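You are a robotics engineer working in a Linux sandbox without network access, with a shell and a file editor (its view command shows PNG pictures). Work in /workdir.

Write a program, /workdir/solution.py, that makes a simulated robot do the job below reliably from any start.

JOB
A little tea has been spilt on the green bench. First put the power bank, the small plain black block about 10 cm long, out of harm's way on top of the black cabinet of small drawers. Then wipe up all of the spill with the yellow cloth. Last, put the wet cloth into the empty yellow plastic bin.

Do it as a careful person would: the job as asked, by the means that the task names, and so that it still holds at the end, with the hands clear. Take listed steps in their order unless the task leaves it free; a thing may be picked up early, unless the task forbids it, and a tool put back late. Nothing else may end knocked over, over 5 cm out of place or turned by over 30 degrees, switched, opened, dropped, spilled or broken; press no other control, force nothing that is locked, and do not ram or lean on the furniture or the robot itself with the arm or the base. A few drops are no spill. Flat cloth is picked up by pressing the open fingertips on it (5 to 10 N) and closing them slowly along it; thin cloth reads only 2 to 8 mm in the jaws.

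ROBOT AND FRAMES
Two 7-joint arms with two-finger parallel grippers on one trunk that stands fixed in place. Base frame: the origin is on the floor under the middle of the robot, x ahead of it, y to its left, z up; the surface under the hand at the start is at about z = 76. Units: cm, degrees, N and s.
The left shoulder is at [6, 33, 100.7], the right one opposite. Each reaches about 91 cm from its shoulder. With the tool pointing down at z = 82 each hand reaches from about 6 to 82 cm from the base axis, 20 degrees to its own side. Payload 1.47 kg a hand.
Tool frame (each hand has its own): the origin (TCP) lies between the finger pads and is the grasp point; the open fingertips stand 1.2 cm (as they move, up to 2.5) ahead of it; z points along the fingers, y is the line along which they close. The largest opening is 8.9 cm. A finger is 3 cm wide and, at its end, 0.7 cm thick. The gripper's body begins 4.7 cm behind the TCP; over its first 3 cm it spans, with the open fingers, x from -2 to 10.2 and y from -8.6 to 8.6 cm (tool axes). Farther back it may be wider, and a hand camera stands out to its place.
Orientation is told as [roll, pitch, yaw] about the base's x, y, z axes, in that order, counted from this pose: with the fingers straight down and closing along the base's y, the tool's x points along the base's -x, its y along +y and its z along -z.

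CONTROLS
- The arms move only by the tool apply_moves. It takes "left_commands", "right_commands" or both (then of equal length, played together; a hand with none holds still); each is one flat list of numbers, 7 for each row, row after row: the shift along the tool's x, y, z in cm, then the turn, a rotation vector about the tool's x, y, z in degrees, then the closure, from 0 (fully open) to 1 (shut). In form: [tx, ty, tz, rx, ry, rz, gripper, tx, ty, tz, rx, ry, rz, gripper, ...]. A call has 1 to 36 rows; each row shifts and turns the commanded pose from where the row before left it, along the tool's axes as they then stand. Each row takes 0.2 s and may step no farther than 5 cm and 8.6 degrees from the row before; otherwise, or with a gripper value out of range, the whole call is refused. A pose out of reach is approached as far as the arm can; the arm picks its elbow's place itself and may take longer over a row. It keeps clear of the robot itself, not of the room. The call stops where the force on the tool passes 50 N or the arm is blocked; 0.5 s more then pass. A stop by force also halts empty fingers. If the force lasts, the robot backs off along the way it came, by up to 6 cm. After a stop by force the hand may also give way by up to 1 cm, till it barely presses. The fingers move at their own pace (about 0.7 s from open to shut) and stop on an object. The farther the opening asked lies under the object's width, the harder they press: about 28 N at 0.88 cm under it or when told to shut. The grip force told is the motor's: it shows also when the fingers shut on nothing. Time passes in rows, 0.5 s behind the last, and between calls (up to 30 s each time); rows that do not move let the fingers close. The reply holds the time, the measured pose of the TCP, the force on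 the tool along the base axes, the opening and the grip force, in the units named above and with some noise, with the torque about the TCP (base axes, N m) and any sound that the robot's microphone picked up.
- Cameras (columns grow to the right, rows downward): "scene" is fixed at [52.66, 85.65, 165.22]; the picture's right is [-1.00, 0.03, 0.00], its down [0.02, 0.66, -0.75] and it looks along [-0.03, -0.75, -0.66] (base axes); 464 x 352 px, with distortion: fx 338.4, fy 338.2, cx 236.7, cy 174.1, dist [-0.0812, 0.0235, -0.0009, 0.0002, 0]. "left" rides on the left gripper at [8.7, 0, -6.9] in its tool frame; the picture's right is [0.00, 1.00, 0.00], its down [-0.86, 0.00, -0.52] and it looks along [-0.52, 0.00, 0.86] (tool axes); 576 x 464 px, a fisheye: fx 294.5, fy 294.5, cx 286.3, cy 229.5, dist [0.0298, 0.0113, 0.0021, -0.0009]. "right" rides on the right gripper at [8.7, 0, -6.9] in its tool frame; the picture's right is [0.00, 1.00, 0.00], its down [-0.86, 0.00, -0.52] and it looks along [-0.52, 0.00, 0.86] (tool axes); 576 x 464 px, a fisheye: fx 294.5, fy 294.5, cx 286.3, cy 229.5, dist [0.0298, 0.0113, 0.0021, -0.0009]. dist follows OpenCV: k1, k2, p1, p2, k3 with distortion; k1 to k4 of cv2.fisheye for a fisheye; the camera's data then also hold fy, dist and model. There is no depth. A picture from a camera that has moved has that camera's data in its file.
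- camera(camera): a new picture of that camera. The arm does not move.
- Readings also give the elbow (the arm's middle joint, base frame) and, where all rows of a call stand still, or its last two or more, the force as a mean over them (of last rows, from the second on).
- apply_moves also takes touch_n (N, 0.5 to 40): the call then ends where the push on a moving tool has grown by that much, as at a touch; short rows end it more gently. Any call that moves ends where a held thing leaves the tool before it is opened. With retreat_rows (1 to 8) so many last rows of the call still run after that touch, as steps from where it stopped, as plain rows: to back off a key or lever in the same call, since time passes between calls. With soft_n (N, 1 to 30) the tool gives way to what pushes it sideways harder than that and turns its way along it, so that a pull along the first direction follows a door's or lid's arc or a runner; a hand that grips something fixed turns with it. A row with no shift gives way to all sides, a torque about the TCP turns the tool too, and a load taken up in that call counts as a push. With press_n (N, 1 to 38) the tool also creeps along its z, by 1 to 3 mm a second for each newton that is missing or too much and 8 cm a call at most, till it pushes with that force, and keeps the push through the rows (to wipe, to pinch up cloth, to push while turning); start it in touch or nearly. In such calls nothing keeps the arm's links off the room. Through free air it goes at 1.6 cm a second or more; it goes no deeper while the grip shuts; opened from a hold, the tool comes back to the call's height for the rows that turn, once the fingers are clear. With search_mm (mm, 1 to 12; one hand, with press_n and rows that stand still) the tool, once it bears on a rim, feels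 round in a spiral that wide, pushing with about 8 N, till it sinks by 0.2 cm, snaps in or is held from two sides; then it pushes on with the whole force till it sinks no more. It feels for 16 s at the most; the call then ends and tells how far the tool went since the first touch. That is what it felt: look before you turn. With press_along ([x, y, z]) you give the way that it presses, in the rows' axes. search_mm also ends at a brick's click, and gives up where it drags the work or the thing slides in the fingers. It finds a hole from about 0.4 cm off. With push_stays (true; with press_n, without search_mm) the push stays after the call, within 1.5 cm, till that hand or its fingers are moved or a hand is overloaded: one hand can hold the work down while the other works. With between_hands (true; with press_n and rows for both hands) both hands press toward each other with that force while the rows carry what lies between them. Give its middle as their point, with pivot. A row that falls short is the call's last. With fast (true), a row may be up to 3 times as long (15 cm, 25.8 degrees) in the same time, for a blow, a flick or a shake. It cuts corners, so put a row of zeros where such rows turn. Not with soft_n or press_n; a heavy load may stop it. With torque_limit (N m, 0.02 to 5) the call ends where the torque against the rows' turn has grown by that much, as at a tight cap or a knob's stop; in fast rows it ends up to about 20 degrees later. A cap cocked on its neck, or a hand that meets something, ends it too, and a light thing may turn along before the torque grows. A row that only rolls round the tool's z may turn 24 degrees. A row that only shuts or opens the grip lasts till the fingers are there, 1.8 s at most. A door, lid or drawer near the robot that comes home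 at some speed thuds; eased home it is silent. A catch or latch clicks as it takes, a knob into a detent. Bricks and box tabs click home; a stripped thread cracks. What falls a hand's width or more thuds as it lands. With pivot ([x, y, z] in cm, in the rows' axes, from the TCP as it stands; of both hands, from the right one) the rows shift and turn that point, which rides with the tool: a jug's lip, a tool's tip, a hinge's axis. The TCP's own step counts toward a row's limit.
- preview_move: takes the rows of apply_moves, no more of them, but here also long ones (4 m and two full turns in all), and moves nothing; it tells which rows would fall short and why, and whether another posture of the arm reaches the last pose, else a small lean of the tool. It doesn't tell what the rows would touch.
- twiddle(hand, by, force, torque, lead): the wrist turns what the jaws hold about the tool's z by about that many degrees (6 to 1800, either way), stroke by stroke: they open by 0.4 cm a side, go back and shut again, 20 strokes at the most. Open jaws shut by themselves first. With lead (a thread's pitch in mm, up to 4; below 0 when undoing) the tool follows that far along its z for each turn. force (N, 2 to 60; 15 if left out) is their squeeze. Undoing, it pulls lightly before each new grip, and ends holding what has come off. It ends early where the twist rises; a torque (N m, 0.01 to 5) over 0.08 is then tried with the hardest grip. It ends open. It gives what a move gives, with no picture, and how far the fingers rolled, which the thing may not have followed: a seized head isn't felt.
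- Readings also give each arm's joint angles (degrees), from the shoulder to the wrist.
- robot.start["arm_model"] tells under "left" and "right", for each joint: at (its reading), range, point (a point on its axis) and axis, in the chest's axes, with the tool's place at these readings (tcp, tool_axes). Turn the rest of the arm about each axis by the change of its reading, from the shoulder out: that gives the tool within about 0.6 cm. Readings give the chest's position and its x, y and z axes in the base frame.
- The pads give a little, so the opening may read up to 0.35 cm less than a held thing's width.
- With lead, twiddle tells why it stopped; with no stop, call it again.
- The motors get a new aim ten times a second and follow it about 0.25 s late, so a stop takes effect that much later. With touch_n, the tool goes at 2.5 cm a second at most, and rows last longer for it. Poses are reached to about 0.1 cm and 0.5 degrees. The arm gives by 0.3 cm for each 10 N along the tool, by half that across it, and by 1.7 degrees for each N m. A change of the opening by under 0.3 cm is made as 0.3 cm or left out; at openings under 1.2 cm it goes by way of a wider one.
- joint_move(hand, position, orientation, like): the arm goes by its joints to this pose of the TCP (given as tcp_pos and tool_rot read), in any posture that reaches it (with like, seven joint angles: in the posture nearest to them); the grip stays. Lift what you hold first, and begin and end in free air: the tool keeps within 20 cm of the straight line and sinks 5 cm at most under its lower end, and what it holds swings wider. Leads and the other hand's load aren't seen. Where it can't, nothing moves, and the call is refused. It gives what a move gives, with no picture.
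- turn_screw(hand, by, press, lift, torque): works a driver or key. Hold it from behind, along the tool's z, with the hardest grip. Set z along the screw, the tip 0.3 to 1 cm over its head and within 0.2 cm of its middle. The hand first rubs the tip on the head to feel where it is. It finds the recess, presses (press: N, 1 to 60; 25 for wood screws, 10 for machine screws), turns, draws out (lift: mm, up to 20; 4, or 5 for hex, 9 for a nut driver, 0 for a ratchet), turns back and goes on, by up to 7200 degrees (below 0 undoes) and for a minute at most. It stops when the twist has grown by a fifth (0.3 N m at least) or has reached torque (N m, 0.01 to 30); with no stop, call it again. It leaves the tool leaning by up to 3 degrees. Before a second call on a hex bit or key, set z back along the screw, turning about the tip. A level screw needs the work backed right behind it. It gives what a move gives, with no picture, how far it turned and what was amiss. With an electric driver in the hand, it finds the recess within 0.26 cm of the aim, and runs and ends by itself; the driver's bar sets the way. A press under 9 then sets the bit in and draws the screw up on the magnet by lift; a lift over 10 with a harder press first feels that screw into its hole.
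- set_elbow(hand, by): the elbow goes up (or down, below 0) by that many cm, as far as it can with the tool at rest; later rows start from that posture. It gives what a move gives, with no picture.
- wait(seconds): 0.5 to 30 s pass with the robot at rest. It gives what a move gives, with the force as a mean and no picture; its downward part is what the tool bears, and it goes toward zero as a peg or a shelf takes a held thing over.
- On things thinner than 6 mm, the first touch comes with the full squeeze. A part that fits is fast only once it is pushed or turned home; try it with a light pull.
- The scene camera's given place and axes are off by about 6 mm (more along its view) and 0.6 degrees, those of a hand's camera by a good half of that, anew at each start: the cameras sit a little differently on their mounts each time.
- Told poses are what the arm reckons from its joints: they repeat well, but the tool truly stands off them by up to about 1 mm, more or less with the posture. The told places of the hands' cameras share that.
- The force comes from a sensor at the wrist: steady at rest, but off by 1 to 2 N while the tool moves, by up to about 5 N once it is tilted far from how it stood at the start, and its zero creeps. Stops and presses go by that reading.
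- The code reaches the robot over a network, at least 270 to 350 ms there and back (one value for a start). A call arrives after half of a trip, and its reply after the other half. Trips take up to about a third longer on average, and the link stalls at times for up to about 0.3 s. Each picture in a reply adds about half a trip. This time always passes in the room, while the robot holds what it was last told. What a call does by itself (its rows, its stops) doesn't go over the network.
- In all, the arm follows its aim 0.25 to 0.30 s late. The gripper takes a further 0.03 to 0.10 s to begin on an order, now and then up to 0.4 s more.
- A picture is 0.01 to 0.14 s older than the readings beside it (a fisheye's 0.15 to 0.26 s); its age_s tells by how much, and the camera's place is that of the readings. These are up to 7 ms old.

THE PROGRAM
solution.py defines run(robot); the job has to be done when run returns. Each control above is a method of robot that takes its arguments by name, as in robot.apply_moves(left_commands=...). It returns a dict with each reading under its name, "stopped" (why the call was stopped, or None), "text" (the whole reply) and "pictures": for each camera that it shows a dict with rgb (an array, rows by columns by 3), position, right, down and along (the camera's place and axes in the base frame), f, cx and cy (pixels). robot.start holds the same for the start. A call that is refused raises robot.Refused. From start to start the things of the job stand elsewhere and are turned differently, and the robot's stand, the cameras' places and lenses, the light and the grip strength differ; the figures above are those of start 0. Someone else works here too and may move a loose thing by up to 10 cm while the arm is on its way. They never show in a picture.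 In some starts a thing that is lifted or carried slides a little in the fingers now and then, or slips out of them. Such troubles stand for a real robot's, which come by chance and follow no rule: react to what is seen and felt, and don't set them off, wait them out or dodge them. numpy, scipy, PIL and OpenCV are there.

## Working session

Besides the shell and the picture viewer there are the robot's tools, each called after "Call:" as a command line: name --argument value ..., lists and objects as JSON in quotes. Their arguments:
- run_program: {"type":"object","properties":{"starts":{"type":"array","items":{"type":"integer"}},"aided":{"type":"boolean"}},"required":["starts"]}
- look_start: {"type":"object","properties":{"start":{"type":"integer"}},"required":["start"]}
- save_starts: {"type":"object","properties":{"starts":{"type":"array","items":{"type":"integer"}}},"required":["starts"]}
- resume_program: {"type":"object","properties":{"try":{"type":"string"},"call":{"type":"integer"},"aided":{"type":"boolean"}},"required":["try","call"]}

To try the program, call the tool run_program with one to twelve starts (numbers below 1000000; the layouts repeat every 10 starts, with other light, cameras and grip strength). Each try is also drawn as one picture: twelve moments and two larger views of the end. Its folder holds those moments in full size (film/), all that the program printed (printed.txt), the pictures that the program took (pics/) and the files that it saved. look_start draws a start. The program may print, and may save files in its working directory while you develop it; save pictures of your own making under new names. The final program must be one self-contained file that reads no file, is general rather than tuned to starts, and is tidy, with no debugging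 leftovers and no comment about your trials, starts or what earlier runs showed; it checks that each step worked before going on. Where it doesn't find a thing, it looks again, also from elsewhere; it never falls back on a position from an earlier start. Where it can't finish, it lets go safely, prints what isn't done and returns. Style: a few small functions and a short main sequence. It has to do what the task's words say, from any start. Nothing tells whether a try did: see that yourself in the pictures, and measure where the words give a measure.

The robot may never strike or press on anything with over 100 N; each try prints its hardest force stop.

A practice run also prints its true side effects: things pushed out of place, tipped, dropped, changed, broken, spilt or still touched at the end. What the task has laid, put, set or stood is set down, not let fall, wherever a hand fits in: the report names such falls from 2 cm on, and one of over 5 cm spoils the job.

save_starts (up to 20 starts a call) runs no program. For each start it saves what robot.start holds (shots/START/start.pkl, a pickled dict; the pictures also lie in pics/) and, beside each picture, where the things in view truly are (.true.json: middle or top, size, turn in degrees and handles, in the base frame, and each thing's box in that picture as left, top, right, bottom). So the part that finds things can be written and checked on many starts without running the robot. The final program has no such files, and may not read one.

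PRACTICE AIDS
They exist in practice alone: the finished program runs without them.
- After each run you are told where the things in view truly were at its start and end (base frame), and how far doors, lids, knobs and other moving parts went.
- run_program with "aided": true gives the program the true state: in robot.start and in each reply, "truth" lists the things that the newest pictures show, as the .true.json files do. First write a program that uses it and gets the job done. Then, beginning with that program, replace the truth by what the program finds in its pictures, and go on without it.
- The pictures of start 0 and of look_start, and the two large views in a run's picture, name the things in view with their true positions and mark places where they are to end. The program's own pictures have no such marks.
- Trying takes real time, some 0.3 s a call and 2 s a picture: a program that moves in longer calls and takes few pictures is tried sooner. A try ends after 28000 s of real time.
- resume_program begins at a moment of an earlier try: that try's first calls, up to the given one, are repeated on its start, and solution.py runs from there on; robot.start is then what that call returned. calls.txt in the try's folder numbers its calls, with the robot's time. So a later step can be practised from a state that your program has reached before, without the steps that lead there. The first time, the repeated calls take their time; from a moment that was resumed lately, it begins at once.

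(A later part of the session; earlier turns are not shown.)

View /workdir/dev/m0.png

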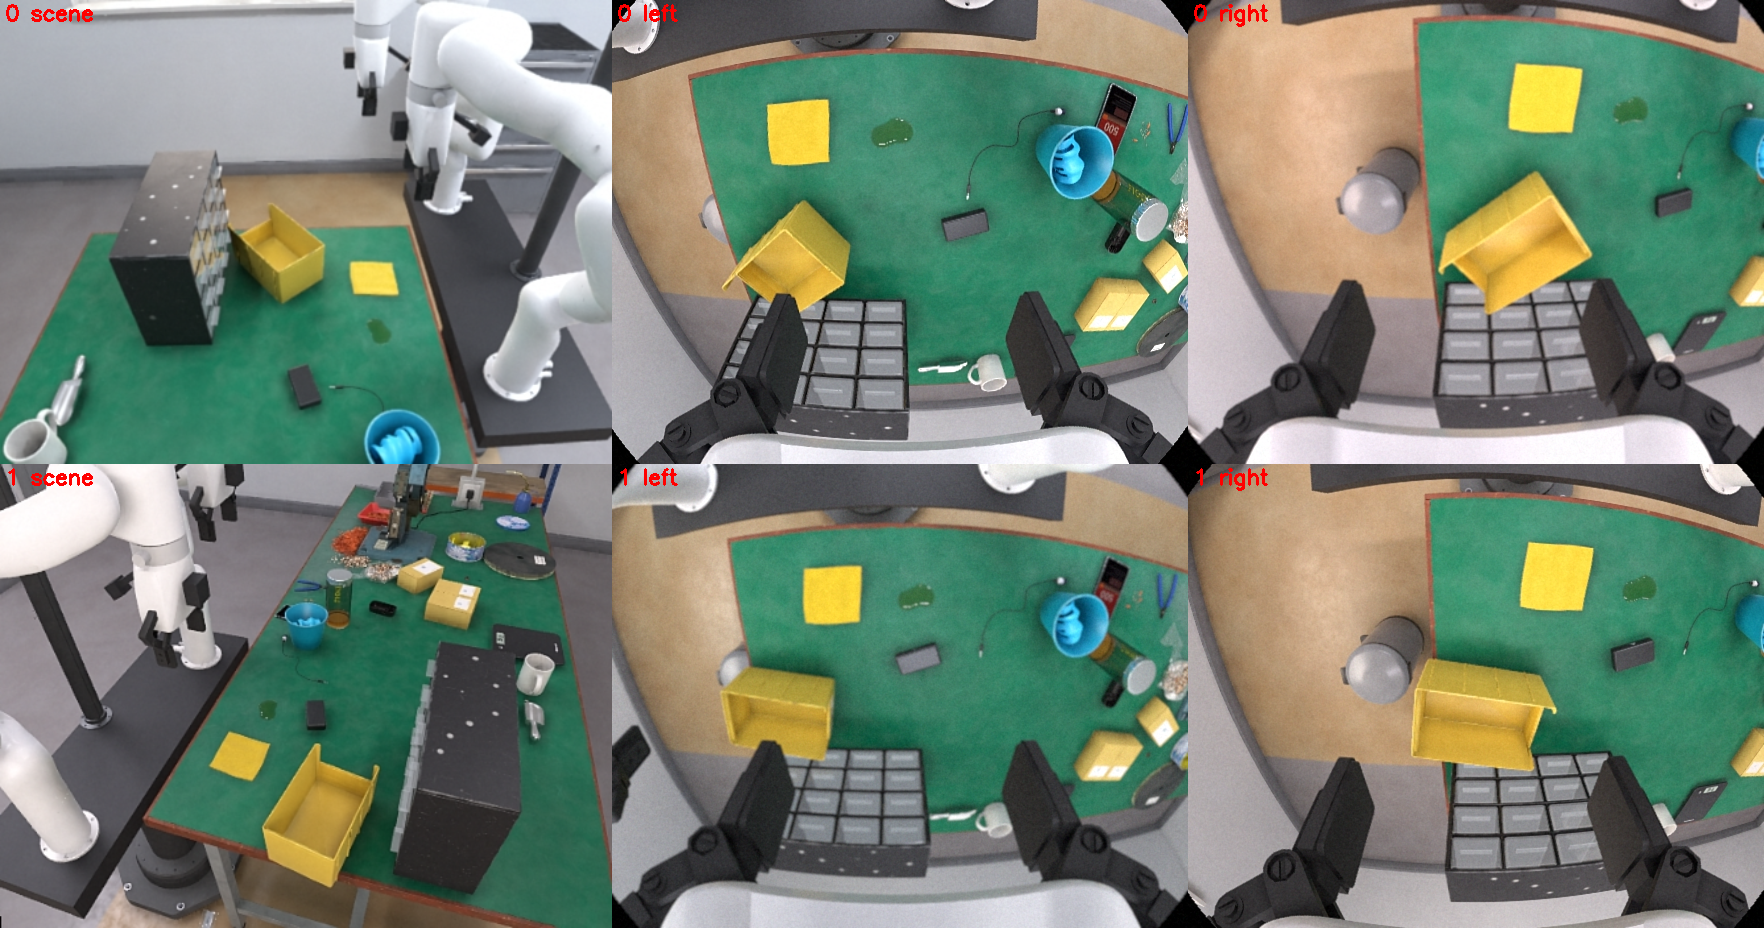

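View /workdir/dev/m2.png

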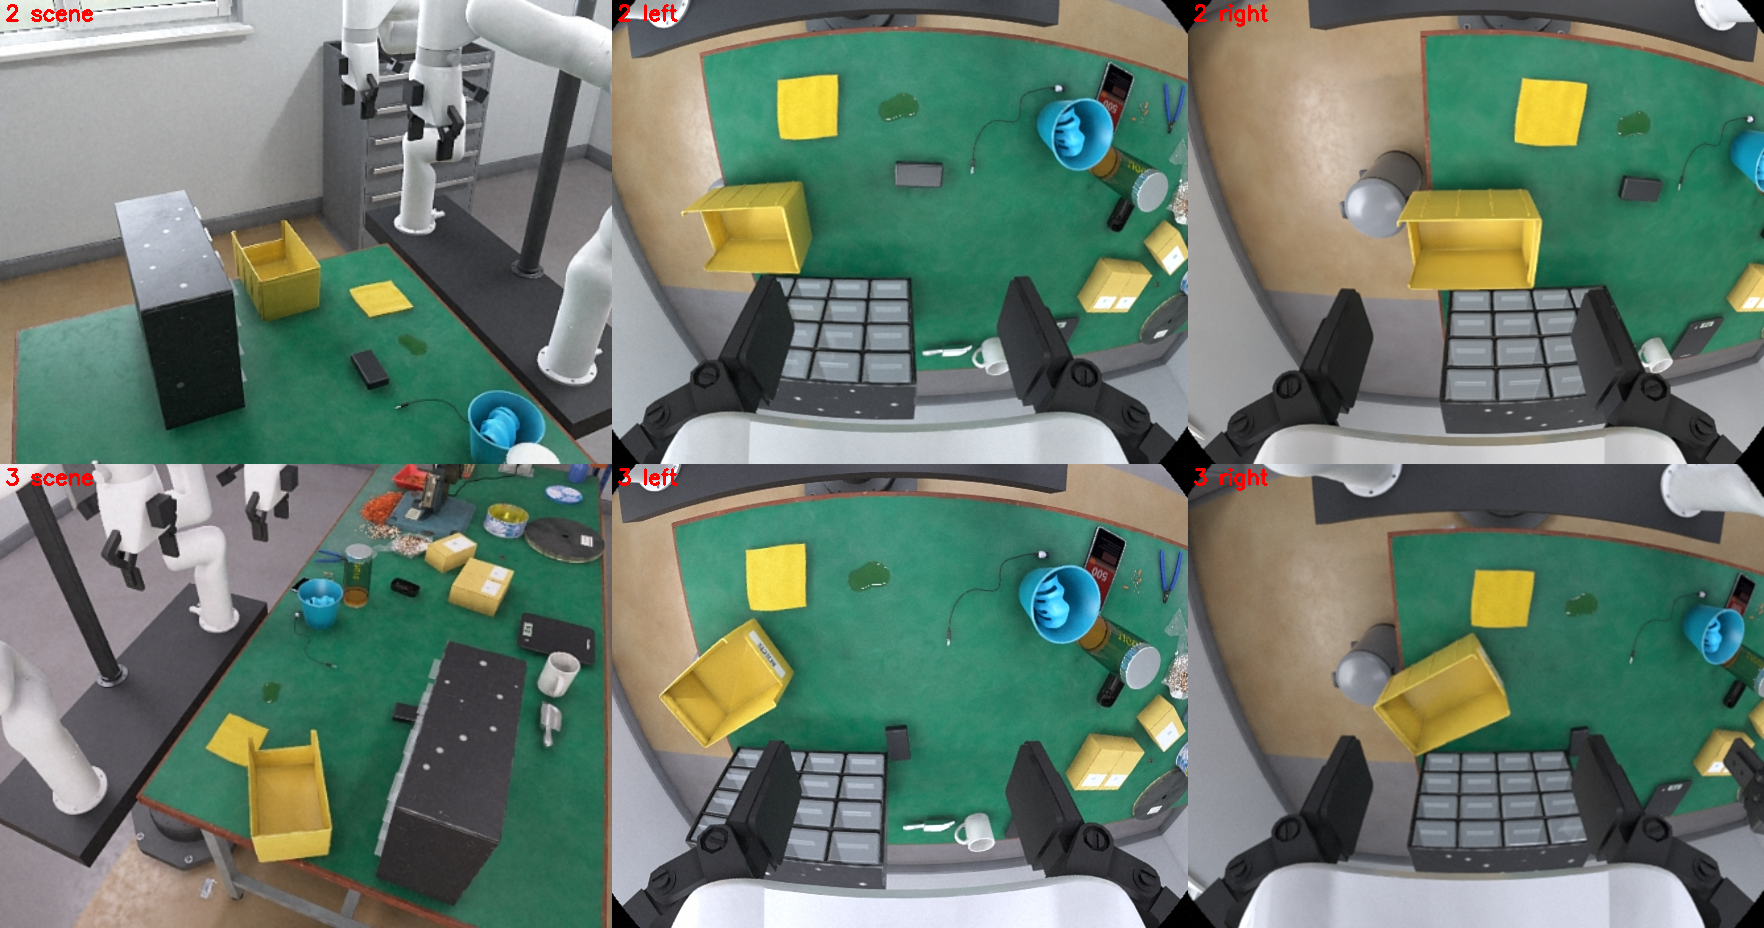

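View /workdir/dev/m4.png

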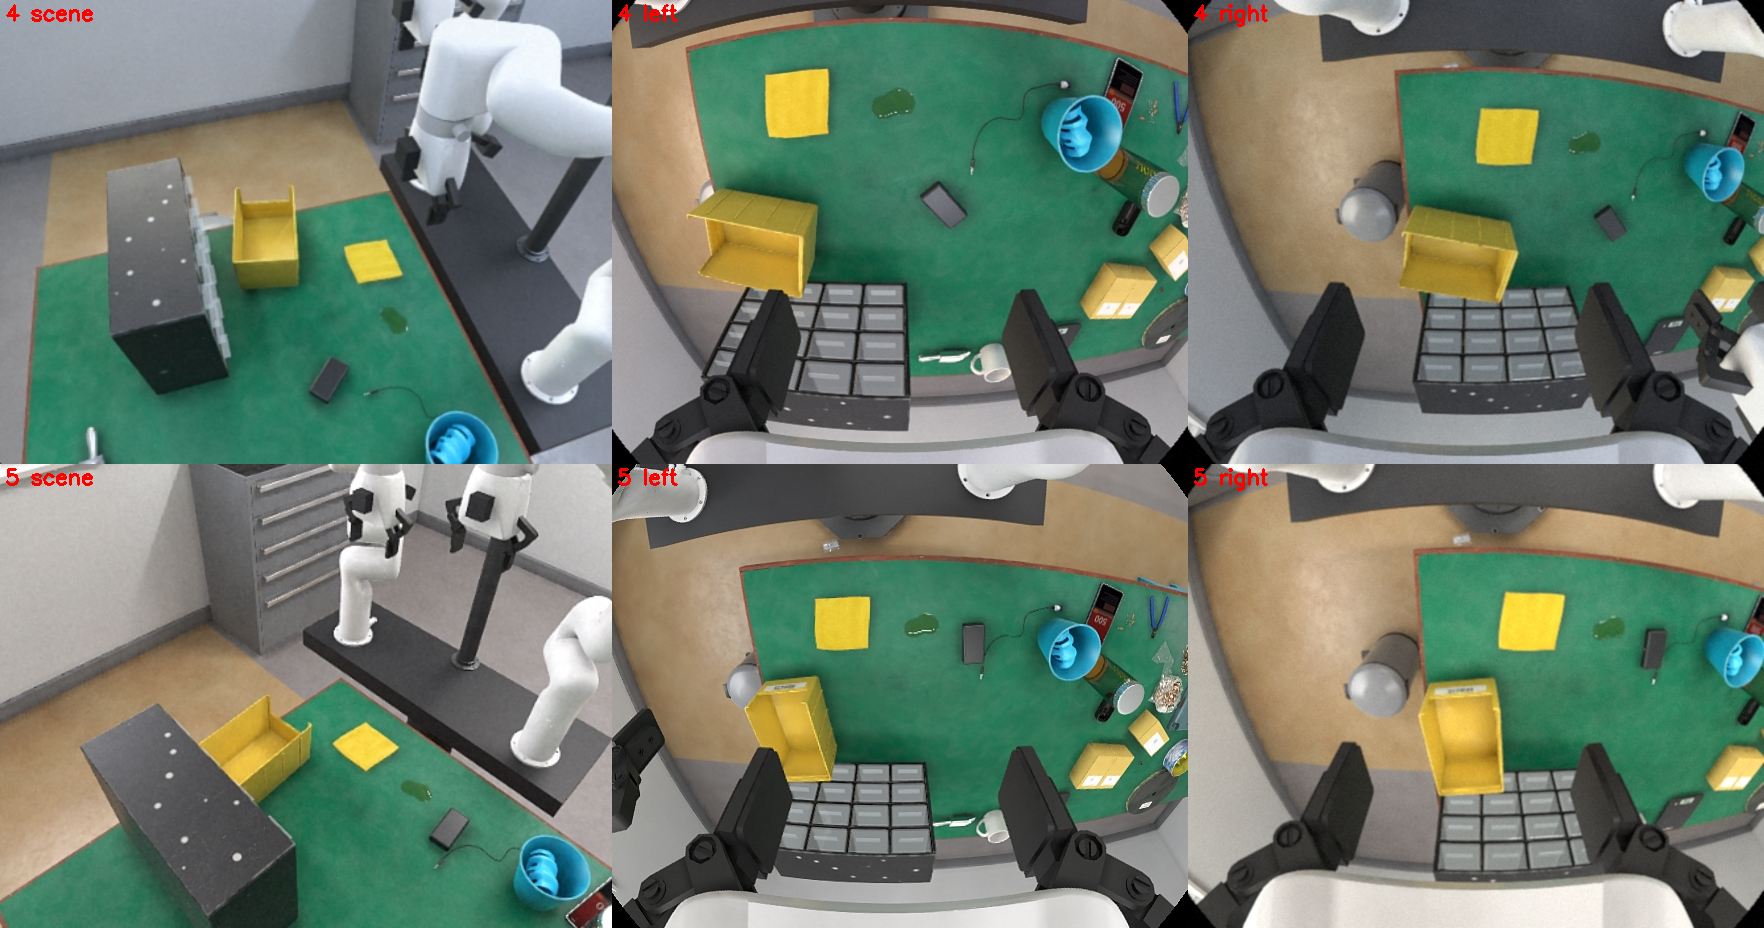

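View /workdir/dev/m6.png

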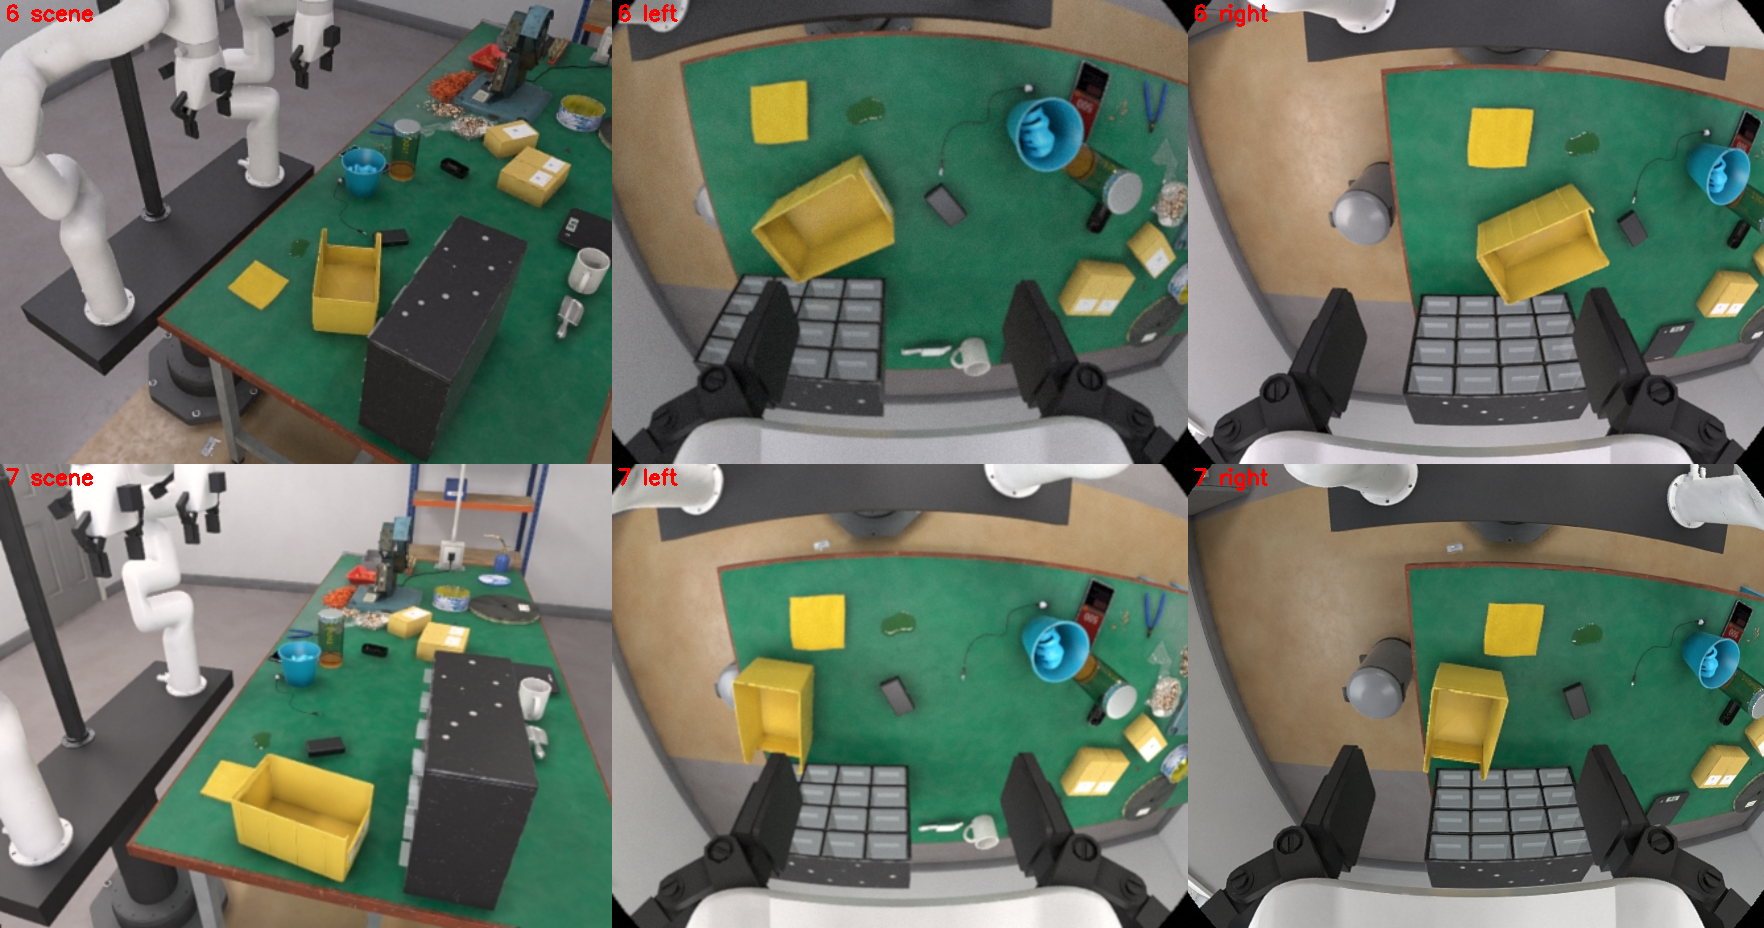

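View /workdir/dev/m8.png

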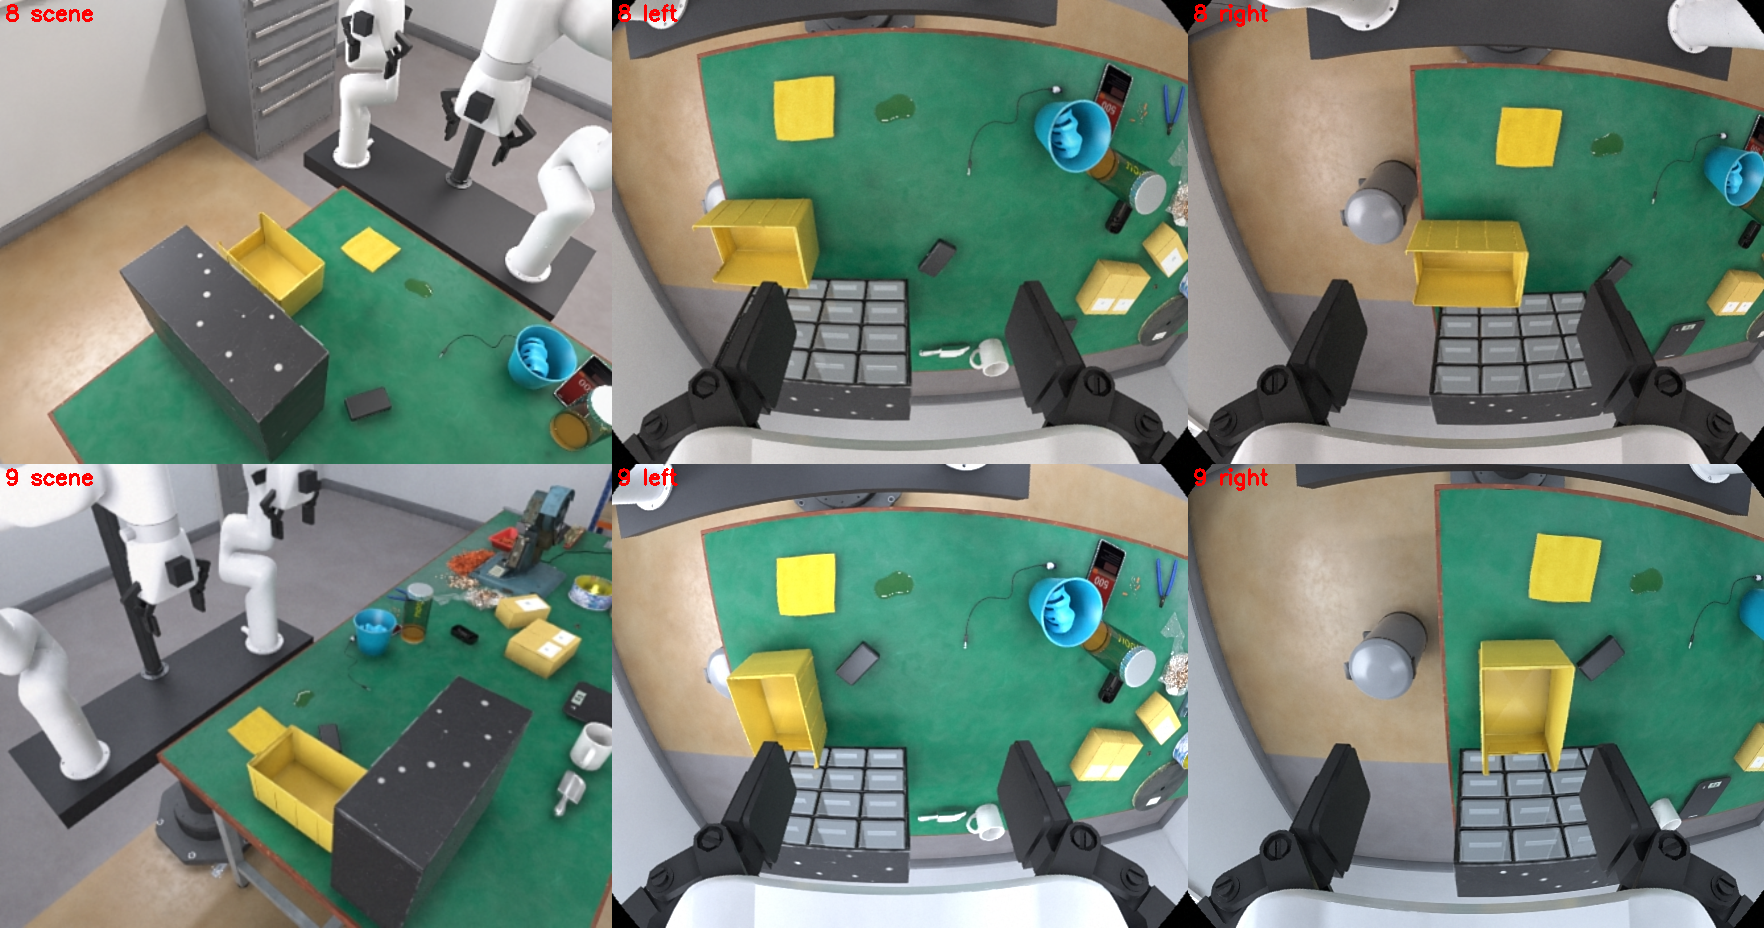

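```bash
ls /workdir /workdir/dev
```

```text
/workdir:
dev
pics
shots
start0

/workdir/dev:
m0.png
m10.png
m12.png
m14.png
m16.png
m18.png
m2.png
m4.png
m6.png
m8.png
montage.py
```

```bash
cd /workdir; cat > dev/base.py <<'E'
import numpy as np, cv2, pickle
from scipy.spatial.transform import Rotation as Rot
DOWN=np.diag([-1.,1.,-1.])
def axes(yaw,pitch=0.,roll=0.):
    return Rot.from_euler('xyz',[roll,pitch,yaw],degrees=True).as_matrix()@DOWN
class Arm:
    def __init__(s,robot,side):
        s.robot,s.side=robot,side; s.grip=0.; s.yaw=0.; s.read(robot.start)
    def read(s,r):
        s.r=r; s.pos=np.array(r[s.side+'_tcp_pos'],float)
        s.roll,s.pitch,y=r[s.side+'_tool_rot']; s.yaw+= (y-s.yaw+180)%360-180
        s.opening=r[s.side+'_opening']; s.force=np.array(r[s.side+'_wrist_force']); return r
    def rows(s,pos,yaw,pitch,grip,step=4.,turn=7.,n=1):
        pos=np.array(pos,float)
        n=int(max(n,np.ceil(np.linalg.norm(pos-s.pos)/step),np.ceil(np.hypot(yaw-s.yaw,pitch-s.pitch)/turn)))
        p0,R0=s.pos,axes(s.yaw,s.pitch,s.roll); out=[]
        for t in np.arange(1,n+1)/n:
            p=s.pos+t*(pos-s.pos); R=axes(s.yaw+t*(yaw-s.yaw),s.pitch+t*(pitch-s.pitch),s.roll*(1-t))
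            out.append([*(R0.T@(p-p0)),*Rot.from_matrix(R0.T@R).as_rotvec(degrees=True),s.grip+t*(grip-s.grip)]); p0,R0=p,R
        return out
    def send(s,rows,**kw):
        r=s.robot.apply_moves(**{s.side+'_commands':[float(v) for row in rows for v in row]},**kw)
        s.grip=rows[-1][6]; return s.read(r)
    def go(s,pos=None,yaw=None,pitch=None,grip=None,step=4.,turn=7.,n=1,**kw):
        pos=s.pos if pos is None else pos; yaw=s.yaw if yaw is None else yaw; pitch=s.pitch if pitch is None else pitch; grip=s.grip if grip is None else grip
        rows=s.rows(pos,yaw,pitch,grip,step,turn,n)
        for i in range(0,len(rows),24):
            r=s.send(rows[i:i+24],**kw)
            if r['stopped']: break
        print(f"{s.side} t={r['time_s']} want {np.round(pos,2)} {yaw:.1f} {pitch:.1f} got {s.pos} {s.yaw:.1f} {s.pitch} {s.roll} open {s.opening} F {s.force} j {r[s.side+'_joint angles']} elbow {r[s.side+'_elbow']} stop {r['stopped']} pics {list(r.get('pictures',{}))}")
        return r
E
cat dev/base.py > solution.py; cat >> solution.py <<'E'
def run(robot):
    L,R=Arm(robot,'left'),Arm(robot,'right')
    print(robot.start.get('truth'))
    r=L.go([40,30,122],0,0); print(r['text']); print(r.keys())
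    r=robot.preview_move(left_commands=[-60,0,0,0,0,0,0]); print(r)
    r=robot.preview_move(left_commands=[-6,0,0,0,0,0,0]); print(r)
    R.go([45,-12,108],0,0)
    L.go([45,22,116],90,0); L.go([45,14,112],90,-30)
    robot.camera(camera='left')
    R.go(grip=1,n=6); robot.camera(camera='left')
    R.go(yaw=-90,grip=1); robot.camera(camera='left')
    R.go(grip=0.44,n=4); robot.camera(camera='left')
    R.go(grip=0,n=4); r=robot.camera(camera='left'); print(r.keys(), r['text'])
    R.go([38,-30,122],0,0)
    L.go([45,22,120],90,0)
    L.go([55,20,120],165,50); robot.camera(camera='left')
    L.go([75,14,118],165,50); robot.camera(camera='left')
    L.go([83,12,113],165,50); robot.camera(camera='left')
    L.go([86,5,112],160,52); robot.camera(camera='left'); robot.camera(camera='scene')
    L.go([60,22,118],165,50)
    L.go([60,25,85],165,50); robot.camera(camera='left'); robot.camera(camera='scene')
E
```

```text
(no output)
```

Call:
run_program --starts '[0]' --aided true

```text
start 0: the program ran to its end; ended at 49 s after 30 calls; force stops 0; side effects: none; picture: runs/002_start0/film.png
truly, at the start (base frame, cm): power bank middle [53.7, 35.0, 77.1], turned 107.0 degrees; parts cabinet top top [83.5, 3.0, 106.0], turned -90.0 degrees; microfibre cloth middle [34.4, 2.7, 76.3], its own corners [[28.5, 9.0, 76.5], [28.4, -2.6, 76.5], [39.9, -3.5, 76.3], [40.1, 8.2, 76.3]], 100% lying open; parts bin middle [60.7, -2.5, 82.2], turned 38.0 degrees
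truly, at the end (base frame, cm): power bank middle [53.7, 35.0, 77.1], turned 107.0 degrees; parts cabinet top top [83.5, 3.0, 106.0], turned -90.0 degrees; microfibre cloth middle [34.4, 2.7, 76.3], its own corners [[28.5, 9.0, 76.5], [28.4, -2.6, 76.5], [39.9, -3.5, 76.3], [40.1, 8.2, 76.3]], 100% lying open; parts bin middle [60.7, -2.5, 82.2], turned 38.0 degrees; earphone jack middle [46.6, 35.0, 76.3], turned -90.0 degrees; third left parts cabinet drawer middle [83.0, 17.5, 86.2], slid to 0.0 (shut 0.0, open 12.5); bottom left parts cabinet drawer middle [83.0, 17.5, 78.9], slid to 0.0 (shut 0.0, open 12.5); second left parts cabinet drawer middle [83.0, 17.5, 93.5], slid to 0.0 (shut 0.0, open 12.5); third second parts cabinet drawer middle [83.0, 7.8, 86.2], slid to 0.0 (shut 0.0, open 12.5); top left parts cabinet drawer middle [83.0, 17.5, 100.8], slid to 0.0 (shut 0.0, open 12.5); bottom second parts cabinet drawer middle [83.0, 7.8, 78.9], slid to 0.0 (shut 0.0, open 12.5); second second parts cabinet drawer middle [83.0, 7.8, 93.5], slid to 0.0 (shut 0.0, open 12.5); earphone cord middle [36.1, 41.2, 76.1]; top second parts cabinet drawer middle [83.0, 7.8, 100.8], slid to 0.0 (shut 0.0, open 12.5); third third parts cabinet drawer middle [83.0, -1.9, 86.2], slid to 0.0 (shut 0.0, open 12.5); used blue glove middle [36.7, 52.0, 81.3]
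truly, parts that move: top right parts cabinet drawer slides from 0 (shut) to 125 (open) mm: 0 at the start, 0 to 0 on the way, 0 at the end; top third parts cabinet drawer slides from 0 (shut) to 125 (open) mm: 0 at the start, 0 to 0 on the way, 0 at the end; second right parts cabinet drawer slides from 0 (shut) to 125 (open) mm: 0 at the start, 0 to 0 on the way, 0 at the end; second third parts cabinet drawer slides from 0 (shut) to 125 (open) mm: 0 at the start, 0 to 0 on the way, 0 at the end; top second parts cabinet drawer slides from 0 (shut) to 125 (open) mm: 0 at the start, 0 to 0 on the way, 0 at the end; third right parts cabinet drawer slides from 0 (shut) to 125 (open) mm: 0 at the start, 0 to 0 on the way, 0 at the end; third third parts cabinet drawer slides from 0 (shut) to 125 (open) mm: 0 at the start, 0 to 0 on the way, 0 at the end; top left parts cabinet drawer slides from 0 (shut) to 125 (open) mm: 0 at the start, 0 to 0 on the way, 0 at the end
 108.03] 0.0 0.0 0.0 open 0.0 F [ 0.1  0.  -0.1] j [33.5, -7.0, -4.9, 106.0, -0.6, 81.0, -151.2] elbow [7.61, -32.5, 130.39] stop None pics []
right t=17.1 want [ 45.03 -12.   108.03] -90.0 0.0 got [ 45.03 -12.01 108.02] -90.2 -0.1 -0.1 open 0.0 F [ 0.  -0.1 -0.2] j [28.1, -6.8, 0.2, 105.9, 0.0, 81.1, -61.5] elbow [7.49, -32.18, 130.39] stop None pics []
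right t=20.1 want [ 45.03 -12.01 108.02] -90.2 -0.1 got [ 45.03 -12.   108.02] -90.0 -0.1 -0.1 open 4.99 F [ 0.1  0.  -0.2] j [28.1, -6.9, 0.2, 105.9, 0.0, 81.1, -61.7] elbow [7.49, -32.18, 130.39] stop None pics []
right t=23.1 want [ 45.03 -12.   108.02] -90.0 -0.1 got [ 45.03 -12.   108.02] -90.0 -0.1 -0.1 open 8.89 F [ 0.2  0.  -0.1] j [28.1, -6.9, 0.2, 105.9, 0.0, 81.1, -61.7] elbow [7.49, -32.18, 130.39] stop None pics []
dict_keys(['stopped', 'text', 'taken', 'truth', 'pictures']) taken
right t=27.3 want [ 38 -30 122] 0.0 0.0 got [ 37.85 -30.07 121.89] -0.0 -0.5 0.2 open 8.89 F [ 0.   0.  -0.1] j [34.2, -25.1, -18.8, 97.1, -8.1, 106.1, -165.2] elbow [0.41, -38.78, 129.33] stop None pics []
left t=29.2 want [ 45  22 120] 90.0 0.0 got [ 45.    22.01 119.97] 89.8 0.1 -0.2 open 8.89 F [ 0.3  0.2 -0.2] j [65.1, -12.4, -40.8, 87.6, -8.2, 101.5, -67.0] elbow [8.1, 36.6, 130.19] stop None pics []
left t=32.7 want [ 55  20 120] 165.0 50.0 got [ 55.01  20.04 120.  ] 165.0 49.7 -0.1 open 8.89 F [-0.5  0.4 -0.7] j [33.5, -27.1, -15.8, 127.0, -16.1, 30.0, 11.4] elbow [-0.62, 39.1, 129.11] stop None pics []
left t=35.3 want [ 75  14 118] 165.0 50.0 got [ 75.03  14.01 118.06] 165.3 49.9 0.5 open 8.89 F [ 0.   0.2 -0.3] j [33.5, 16.2, -21.1, 86.5, 11.3, 28.7, -6.6] elbow [17.78, 27.5, 127.5] stop None pics []
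left t=38.1 want [ 83  12 113] 165.0 50.0 got [ 82.94  11.98 113.2 ] 164.7 50.0 -0.2 open 8.89 F [-0.1  0.7 -0.4] j [28.4, 35.8, -19.9, 65.8, 19.2, 30.6, -9.9] elbow [25.39, 24.5, 121.6] stop None pics []
left t=40.0 want [ 86   5 112] 160.0 52.0 got [ 86.09   5.01 111.93] 160.5 52.1 0.0 open 8.89 F [ 0.1  0.5 -0.8] j [26.1, 52.0, -16.8, 41.3, 18.9, 36.1, -7.3] elbow [30.19, 22.81, 114.79] stop None pics []
left t=44.4 want [ 60  22 118] 165.0 50.0 got [ 60.11  22.04 117.82] 164.5 50.1 -0.4 open 8.89 F [-0.2  0.2 -0.5] j [32.8, -18.3, -19.9, 123.6, -7.6, 23.6, 1.2] elbow [3.21, 36.92, 130.1] stop None pics []
left t=48.0 want [60 25 85] 165.0 50.0 got [59.99 24.98 85.01] 165.0 50.1 0.2 open 8.89 F [ 0.1  0.4 -0.7] j [141.8, -28.4, -130.8, 145.3, 13.2, -35.6, -31.8] elbow [21.8, 40.41, 124.8] stop None pics []
```

```bash
cd /workdir; ls runs/002_start0 runs/002_start0/pics; head -c 7000 runs/002_start0/printed.txt | cut -c1-1500; cat > dev/mont.py <<'E'
import sys,cv2,numpy as np
out=sys.argv[1]; cols=int(sys.argv[2]); ims=[]
for f in sys.argv[3:]:
    im=cv2.imread(f); im=cv2.resize(im,(576,464)); cv2.putText(im,f.split('/')[-1],(5,20),0,0.6,(0,0,255),2); ims.append(im)
while len(ims)%cols: ims.append(ims[0]*0)
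cv2.imwrite(out,np.vstack([np.hstack(ims[i:i+cols]) for i in range(0,len(ims),cols)]))
E
```

```text
runs/002_start0:
calls.txt
film
film.png
pics
printed.txt
solution.py

runs/002_start0/pics:
000_left.json
000_left.png
000_right.json
000_right.png
000_scene.json
000_scene.png
008_left.json
008_left.png
011_left.json
011_left.png
013_left.json
013_left.png
016_left.json
016_left.png
018_left.json
018_left.png
024_left.json
024_left.png
026_left.json
026_left.png
029_left.json
029_left.png
031_left.json
031_left.png
032_scene.json
032_scene.png
036_left.json
036_left.png
037_scene.json
037_scene.png
[{'name': 'power bank', 'centre': [53.7, 35.0, 77.1], 'size': [9.5, 5.0, 2.2], 'yaw': 107.0, 'tilt': 0, 'foot_top_z': [76.0, 78.2]}, {'name': 'parts cabinet top', 'top': [83.5, 3.0, 106.0], 'size': [38.8, 14.8], 'yaw': -90.0}, {'name': 'microfibre cloth', 'centre': [34.4, 2.7, 76.3], 'corners': [[40.1, 8.2, 76.3], [28.5, 9.0, 76.5], [28.4, -2.6, 76.5], [39.9, -3.5, 76.3]], 'top_z': 76.5, 'own_corners': [[28.5, 9.0, 76.5], [28.4, -2.6, 76.5], [39.9, -3.5, 76.3], [40.1, 8.2, 76.3]], 'lies_open': 1.0}, {'name': 'parts bin', 'centre': [60.7, -2.5, 82.2], 'size': [15.0, 23.5, 12.5], 'yaw': 38.0, 'tilt': 0, 'foot_top_z': [76.0, 88.5], 'handles': [[67.8, -11.5, 82.5]]}]
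left t=1.4 want [ 40  30 122] 0.0 0.0 got [ 40.05  30.05 121.99] -0.1 0.2 -0.1 open 8.89 F [ 0.2  0.  -0.2] j [81.3, -34.5, -44.0, 91.5, -25.1, 112.8, -147.6] elbow [7.59, 46.91, 127.01] stop None pics []
time_s: 1.4
left_tcp_pos: [40.05, 30.05, 121.99]
left_tool_rot: [-0.1, 0.2, -0.1]
left_wrist_force: [0.2, 0.0, -0.2]
left_wrist_torque: [-0.02, 0.01, -0.01]
left_opening: 8.89
left_finger_force: 0.1
left_joint angles: [81.3, -34.5, -44.0, 91.5, -25.1, 112.8, -147.6]
left_elbow: [7.59, 46.91, 127.01]
right_tcp_pos: [37.97, -9.61, 122.02]
right_tool_rot: [0.0, 0.0, 0.0]
right_wrist_force: [0.0, 0.0, 0.1]
right_wrist_torque: [-0.01, 0.0, 0.0]
right_opening: 8.89
right_finger_force: 0.1
right_joint angles: [37.1, -8.5, -0.7, 83.7, -0.1, 104.8, -143.7]
right_elbow: [6.7, -32.5, 130.5]
left joints allow a turn about the tool's z of: [70.0, -350.0]
chest position: [0.0, -0.01, 100.69]
chest axes: [[1.0, 0.0, 0.0], [0.0, 1.0, 0.0001], [0.0, -0.0001, 1.0]]
dict_keys(['stopped', 'text', 'time_s', 'left_tcp_pos', 'left_tool_rot', 'left_wrist_force', 'left_wrist_torque', 'left_opening', 'left_finger_force', 'left_joint angles', 'left_elbow', 'right_tcp_pos', 'right_tool_rot', 'right_wrist_force', 'right_wrist_torque', 'right_opening', 'right_finger_force', 'right_joint angles', 'right_elbow', "left joints allow a turn about the tool's z of", 'chest position', 'chest axes', 'truth', 'pictures'])
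{'stopped': None, 'text': 'left hand would fall short: row 1 (row 1: the arm is stretched; short by 40.8 cm and 0.0 degrees; no clear posture reaches the last pose from here)', 'left hand would fall short': 'row 1 (row 1: the arm is stretched; short by 40.8 cm and 0.0 degrees; no clear posture reaches the last pose from here)', 'truth': [{'name': 'power bank', 'centre': [53.7, 35.0, 77.1], 'size': [9.5, 5.0, 2.2], 'yaw': 107.0, 'tilt': 0, 'foot_top_z': [76.0, 78.2]}, {'name': 'parts cabinet top', 'top': [83.5, 3.0, 106.0], 'size': [38.8, 14.8], 'yaw': -90.0}, {'name': 'microfibre cloth', 'centre': [34.4, 2.7, 76.3], 'corners': [[40.1, 8.2, 76.3], [28.5, 9.0, 76.5], [28.4, -2.6, 76.5], [39.9, -3.5, 76.3]], 'top_z': 76.5, 'own_corners': [[28.5, 9.0, 76.5], [28.4, -2.6, 76.5], [39.9, -3.5, 76.3], [40.1, 8.2, 76.3]], 'lies_open': 1.0}, {'name': 'parts bin', 'centre': [60.7, -2.5, 82.2], 'size': [15.0, 23.5, 12.5], 'yaw': 38.0, 'tilt': 0, 'foot_top_z': [76.0, 88.5], 'handles': [[67.8, -11.5, 82.5]]}], 'pictures': {}}
{'stopped': None, 'text': 'every row is in reach', 'every row is in reach': '', 'truth': [{'name': 'power bank', 'centre': [53.7, 35.0, 77.1], 'size': [9.5, 5.0, 2.2], 'yaw': 107.0, 'tilt': 0, 'foot_top_z': [76.0, 78.2]}, {'name': 'parts cabinet top', 'top': [83.5, 3.0, 106.0], 'size': [38.8, 14.8], 'yaw': -90.0}, {'name': 'microfibre cloth', 'centre': [34.4, 2.7, 76.3], 'corners': [[40.1, 8.2, 76.3], [28.5, 9.0, 76.5], [28.4, -2.6, 76.5], [39.9, -3.5, 76.3]], 'top_z': 76.5, 'own_corners': [[28.5, 9.0, 76.5], [28.4, -2.6, 76.5], [39.9, -3.5, 76.3], [40.1, 8.2, 76.3]], 'lies_open': 1.0}, {'name': 'parts bin', 'centre': [60.7, -2.5, 82.2], 'size': [15.0, 23.5, 12.5], 'yaw': 38.0, 'tilt': 0, 'foot_top_z': [76.0, 88.5], 'handles': [[67.8, -11.5, 82.5]]}], 'pictures':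 {}}
right t=3.8 want [ 45 -12 108] 0.0 0.0 got [ 45.06 -12.03 108.03] -0.1 0.1 0.0 open 8.89 F [ 0.2 -0.1  0.1] j [33.5, -6.9, -4.9, 105.8, -0.5, 81.1, -151.3] elbow [7.7, -32.4, 130.39] stop None pics []
left t=7.3 want [ 45  22 116] 90.0 0.0 got [ 45.04  21.99 116.05] 90.3 -0.2 -0.1 open 8.89 F [0.3 0.3 0. ] j [63.3, -15.5, -38.7, 97.0, -9.8, 95.1, -65.0] elbow [7.21, 37.9, 130.0] stop None pics []
left t=9.3 want [ 45  14 112] 90.0 -30.0 got [ 44.94  13.98 111.94] 89.9 -30.0 -0.1 open 8.89 F [0.1 0.1 0. ] j [67.3, 6.5, -29.9, 86.9, -21.1, 105.2, -55.5] elbow [11.4, 26.8, 129.29] stop None pics []
right t=13.1 want [ 45.06 -12.03 108.03] -0.1 0.1 got [ 45.03 -12.   108.03] 0.0 0.0 0.0 open 0.0 F [ 0.1  0.  -0.1] j [33.5, -7.0, -4.9, 106.0, -0.6, 81.0, -151.2] elbow [7.61, -32.5, 130.39] stop None pics []
right t=17.1 want [ 45.03 -12.   108.03] -90.0 0.0 got [ 45.03 -12.01 108.02] -90.2 -0.1 -0.1 open 0.0 F [ 0.  -0.1 -0.2] j [28.1, -6.8, 0.2, 105.9, 0.0, 81.1, -61.5] elbow [7.49, -32.18, 130.39] stop None pics []
right t=20.1 want [ 45.03 -12.01 108.02] -90.2 -0.1 got [ 45.03 -12.   108.02] -90.0 -0.1 -0.1 open 4.99 F [ 0.1  0.  -0.2] j [28.1, -6.9, 0.2, 105.9, 0.0, 81.1, -61.7] elbow [7.49, -32.18, 130.39] stop None pics []
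right t=23.1 want [ 45.03 -12.   108.02] -90.0 -0.1 got [ 45.03 -12.   108.02] -90.0 -0.1 -0.1 open 8.89 F [ 0.2  0.  -0.1] j [28.1, -6.9, 0.2, 105.9, 0.0, 81.1, -61.7] elbow [7.49, -32.18, 130.39] stop None pics []
dict_keys(['stopped', 'text', 'taken', 'truth', 'pictures']) taken
right t=27.3 want [ 38 -30 122] 0.0 0.0 got [ 37.85 -30.07 121.89] -0.0 -0.5 0.2 open 8.89 F [ 0.   0.  -0.1] j [34.2, -25.1, -18.8, 97.1, -8.1, 106.1, -165.2] elbow [0.41, -38.78, 129.33] stop None pics []
left t=29.2 want [ 45  22 120] 90.0 0.0 got [ 45.    22.01 119.97] 89.8 0.1 -0.2 open 8.89 F [ 0.3  0.2 -0.2] j [65.1, -12.4, -40.8, 87.6, -8.2, 101.5, -67.0] elbow [8.1, 36.6, 130.19] stop None pics []
left t=32.7 want [ 55  20 120] 165.0 50.0 got [ 55.01  20.04 120.  ] 165.0 49.7 -0.1 open 8.89 F [-0.5  0.4 -0.7] j [33.5, -27.1, -15.8, 127.0, -16.1, 30.0, 11.4] elbow [-0.62, 39.1, 129.11] stop None pics []
left t=35.3 want [ 75  14 118] 165.0 50.0 got [ 75.03  14.01 118.06] 165.3 49.9 0.5 open 8.89 F [ 0.   0.2 -0.3] j [33.5, 16.2, -21.1, 86.5, 11.3, 28.7, -6.6] elbow [17.78, 27.5, 127.5] stop None pics []
left t=38.1 want [ 83  12 113] 165.0 50.0 got [ 82.94  11.98 113.2 ] 164.7 50.0 -0.2 open 8.89 F [-0.1  0.7 -0.4] j [28.4, 35.8, -19.9, 65.8, 19.2, 30.6, -9.9] elbow [25.39, 24.5, 121.6] stop None pics []
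left t=40.0 want [ 86   5 112] 160.0 52.0 got [ 86.09   5.01 111.93] 160.5 52.1 0.0 open 8.89 F [ 0.1  0.5 -0.8] j [26.1, 52.0, -16.8, 41.3, 18.9, 36.1, -7.3] elbow [30.19, 22.81, 114.79] stop None pics []
left t=44.4 want [ 60  22 118] 165.0 50.0 got [ 60.11  22.04 117.82] 164.5 50.1 -0.4 open 8.89 F [-0.2  0.2 -0.5] j [32.8, -18.3, -19.9, 123.6, -7.6, 23.6, 1.2] elbow [3.21, 36.92, 130.1] stop None pics []
left t=48.0 want [60 25 85] 165.0 50.0 got [59.99 24.98 85.01] 165.0 50.1 0.2 open 8.89 F [ 0.1  0.4 -0.7] j [141.8, -28.4, -130.8, 145.3, 13.2, -35
```

View /workdir/runs/002_start0/film.png

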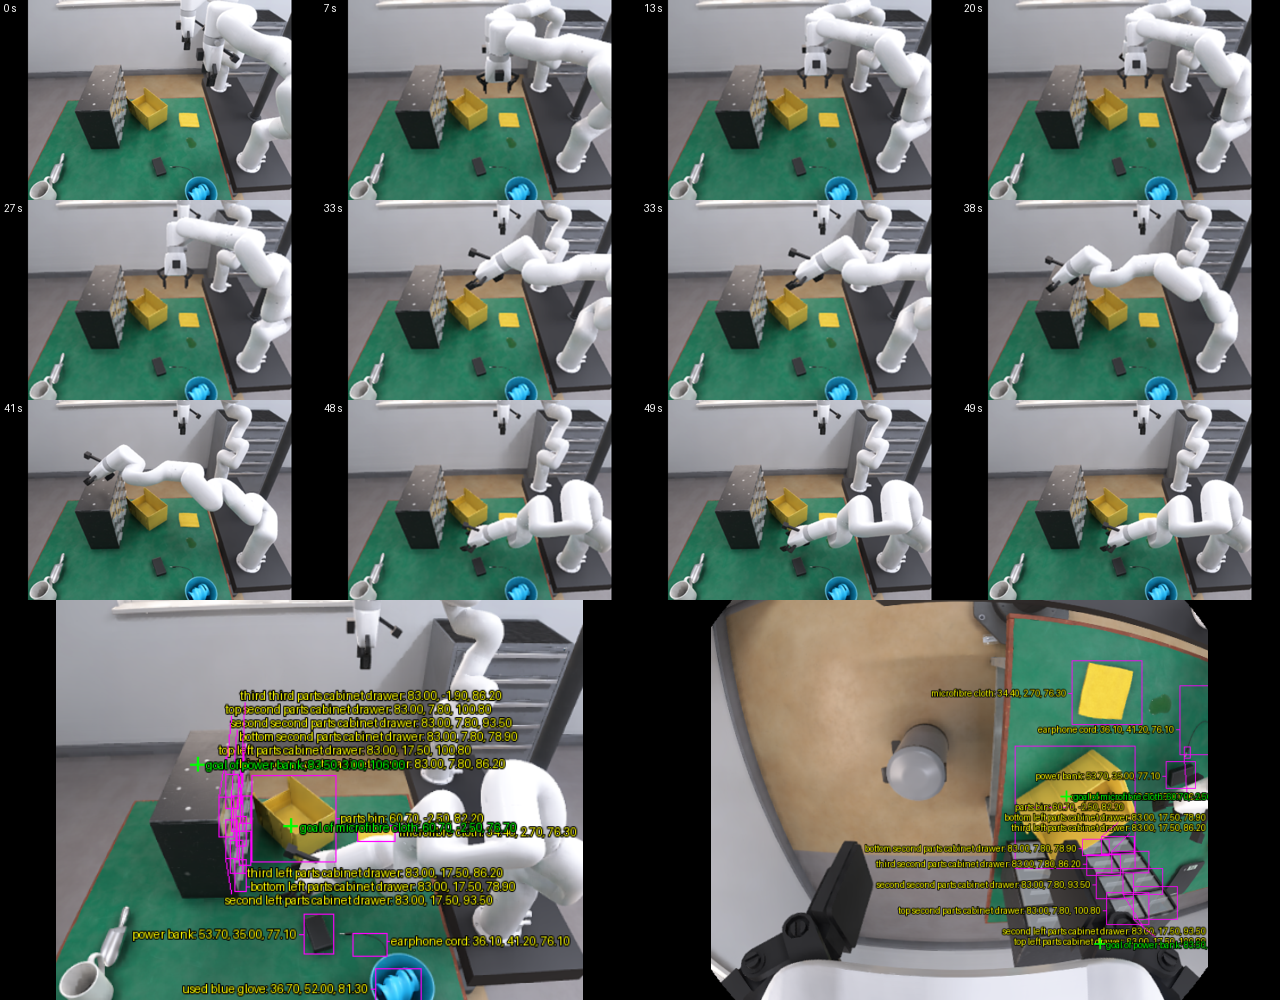

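```bash
cd /workdir/runs/002_start0/pics; python3 /workdir/dev/mont.py /workdir/dev/v.png 3 008_left.png 011_left.png 013_left.png 016_left.png 018_left.png 024_left.png 026_left.png 029_left.png 036_left.png; cat ../calls.txt | head -12 | cut -c1-200
```

```text
1 1.4 s apply_moves
2 1.7 s preview_move
3 2.1 s preview_move
4 3.8 s apply_moves
5 7.3 s apply_moves
6 9.3 s apply_moves
7 9.6 s camera
8 13.1 s apply_moves
9 13.4 s camera
10 17.1 s apply_moves
11 17.4 s camera
12 20.1 s apply_moves
```

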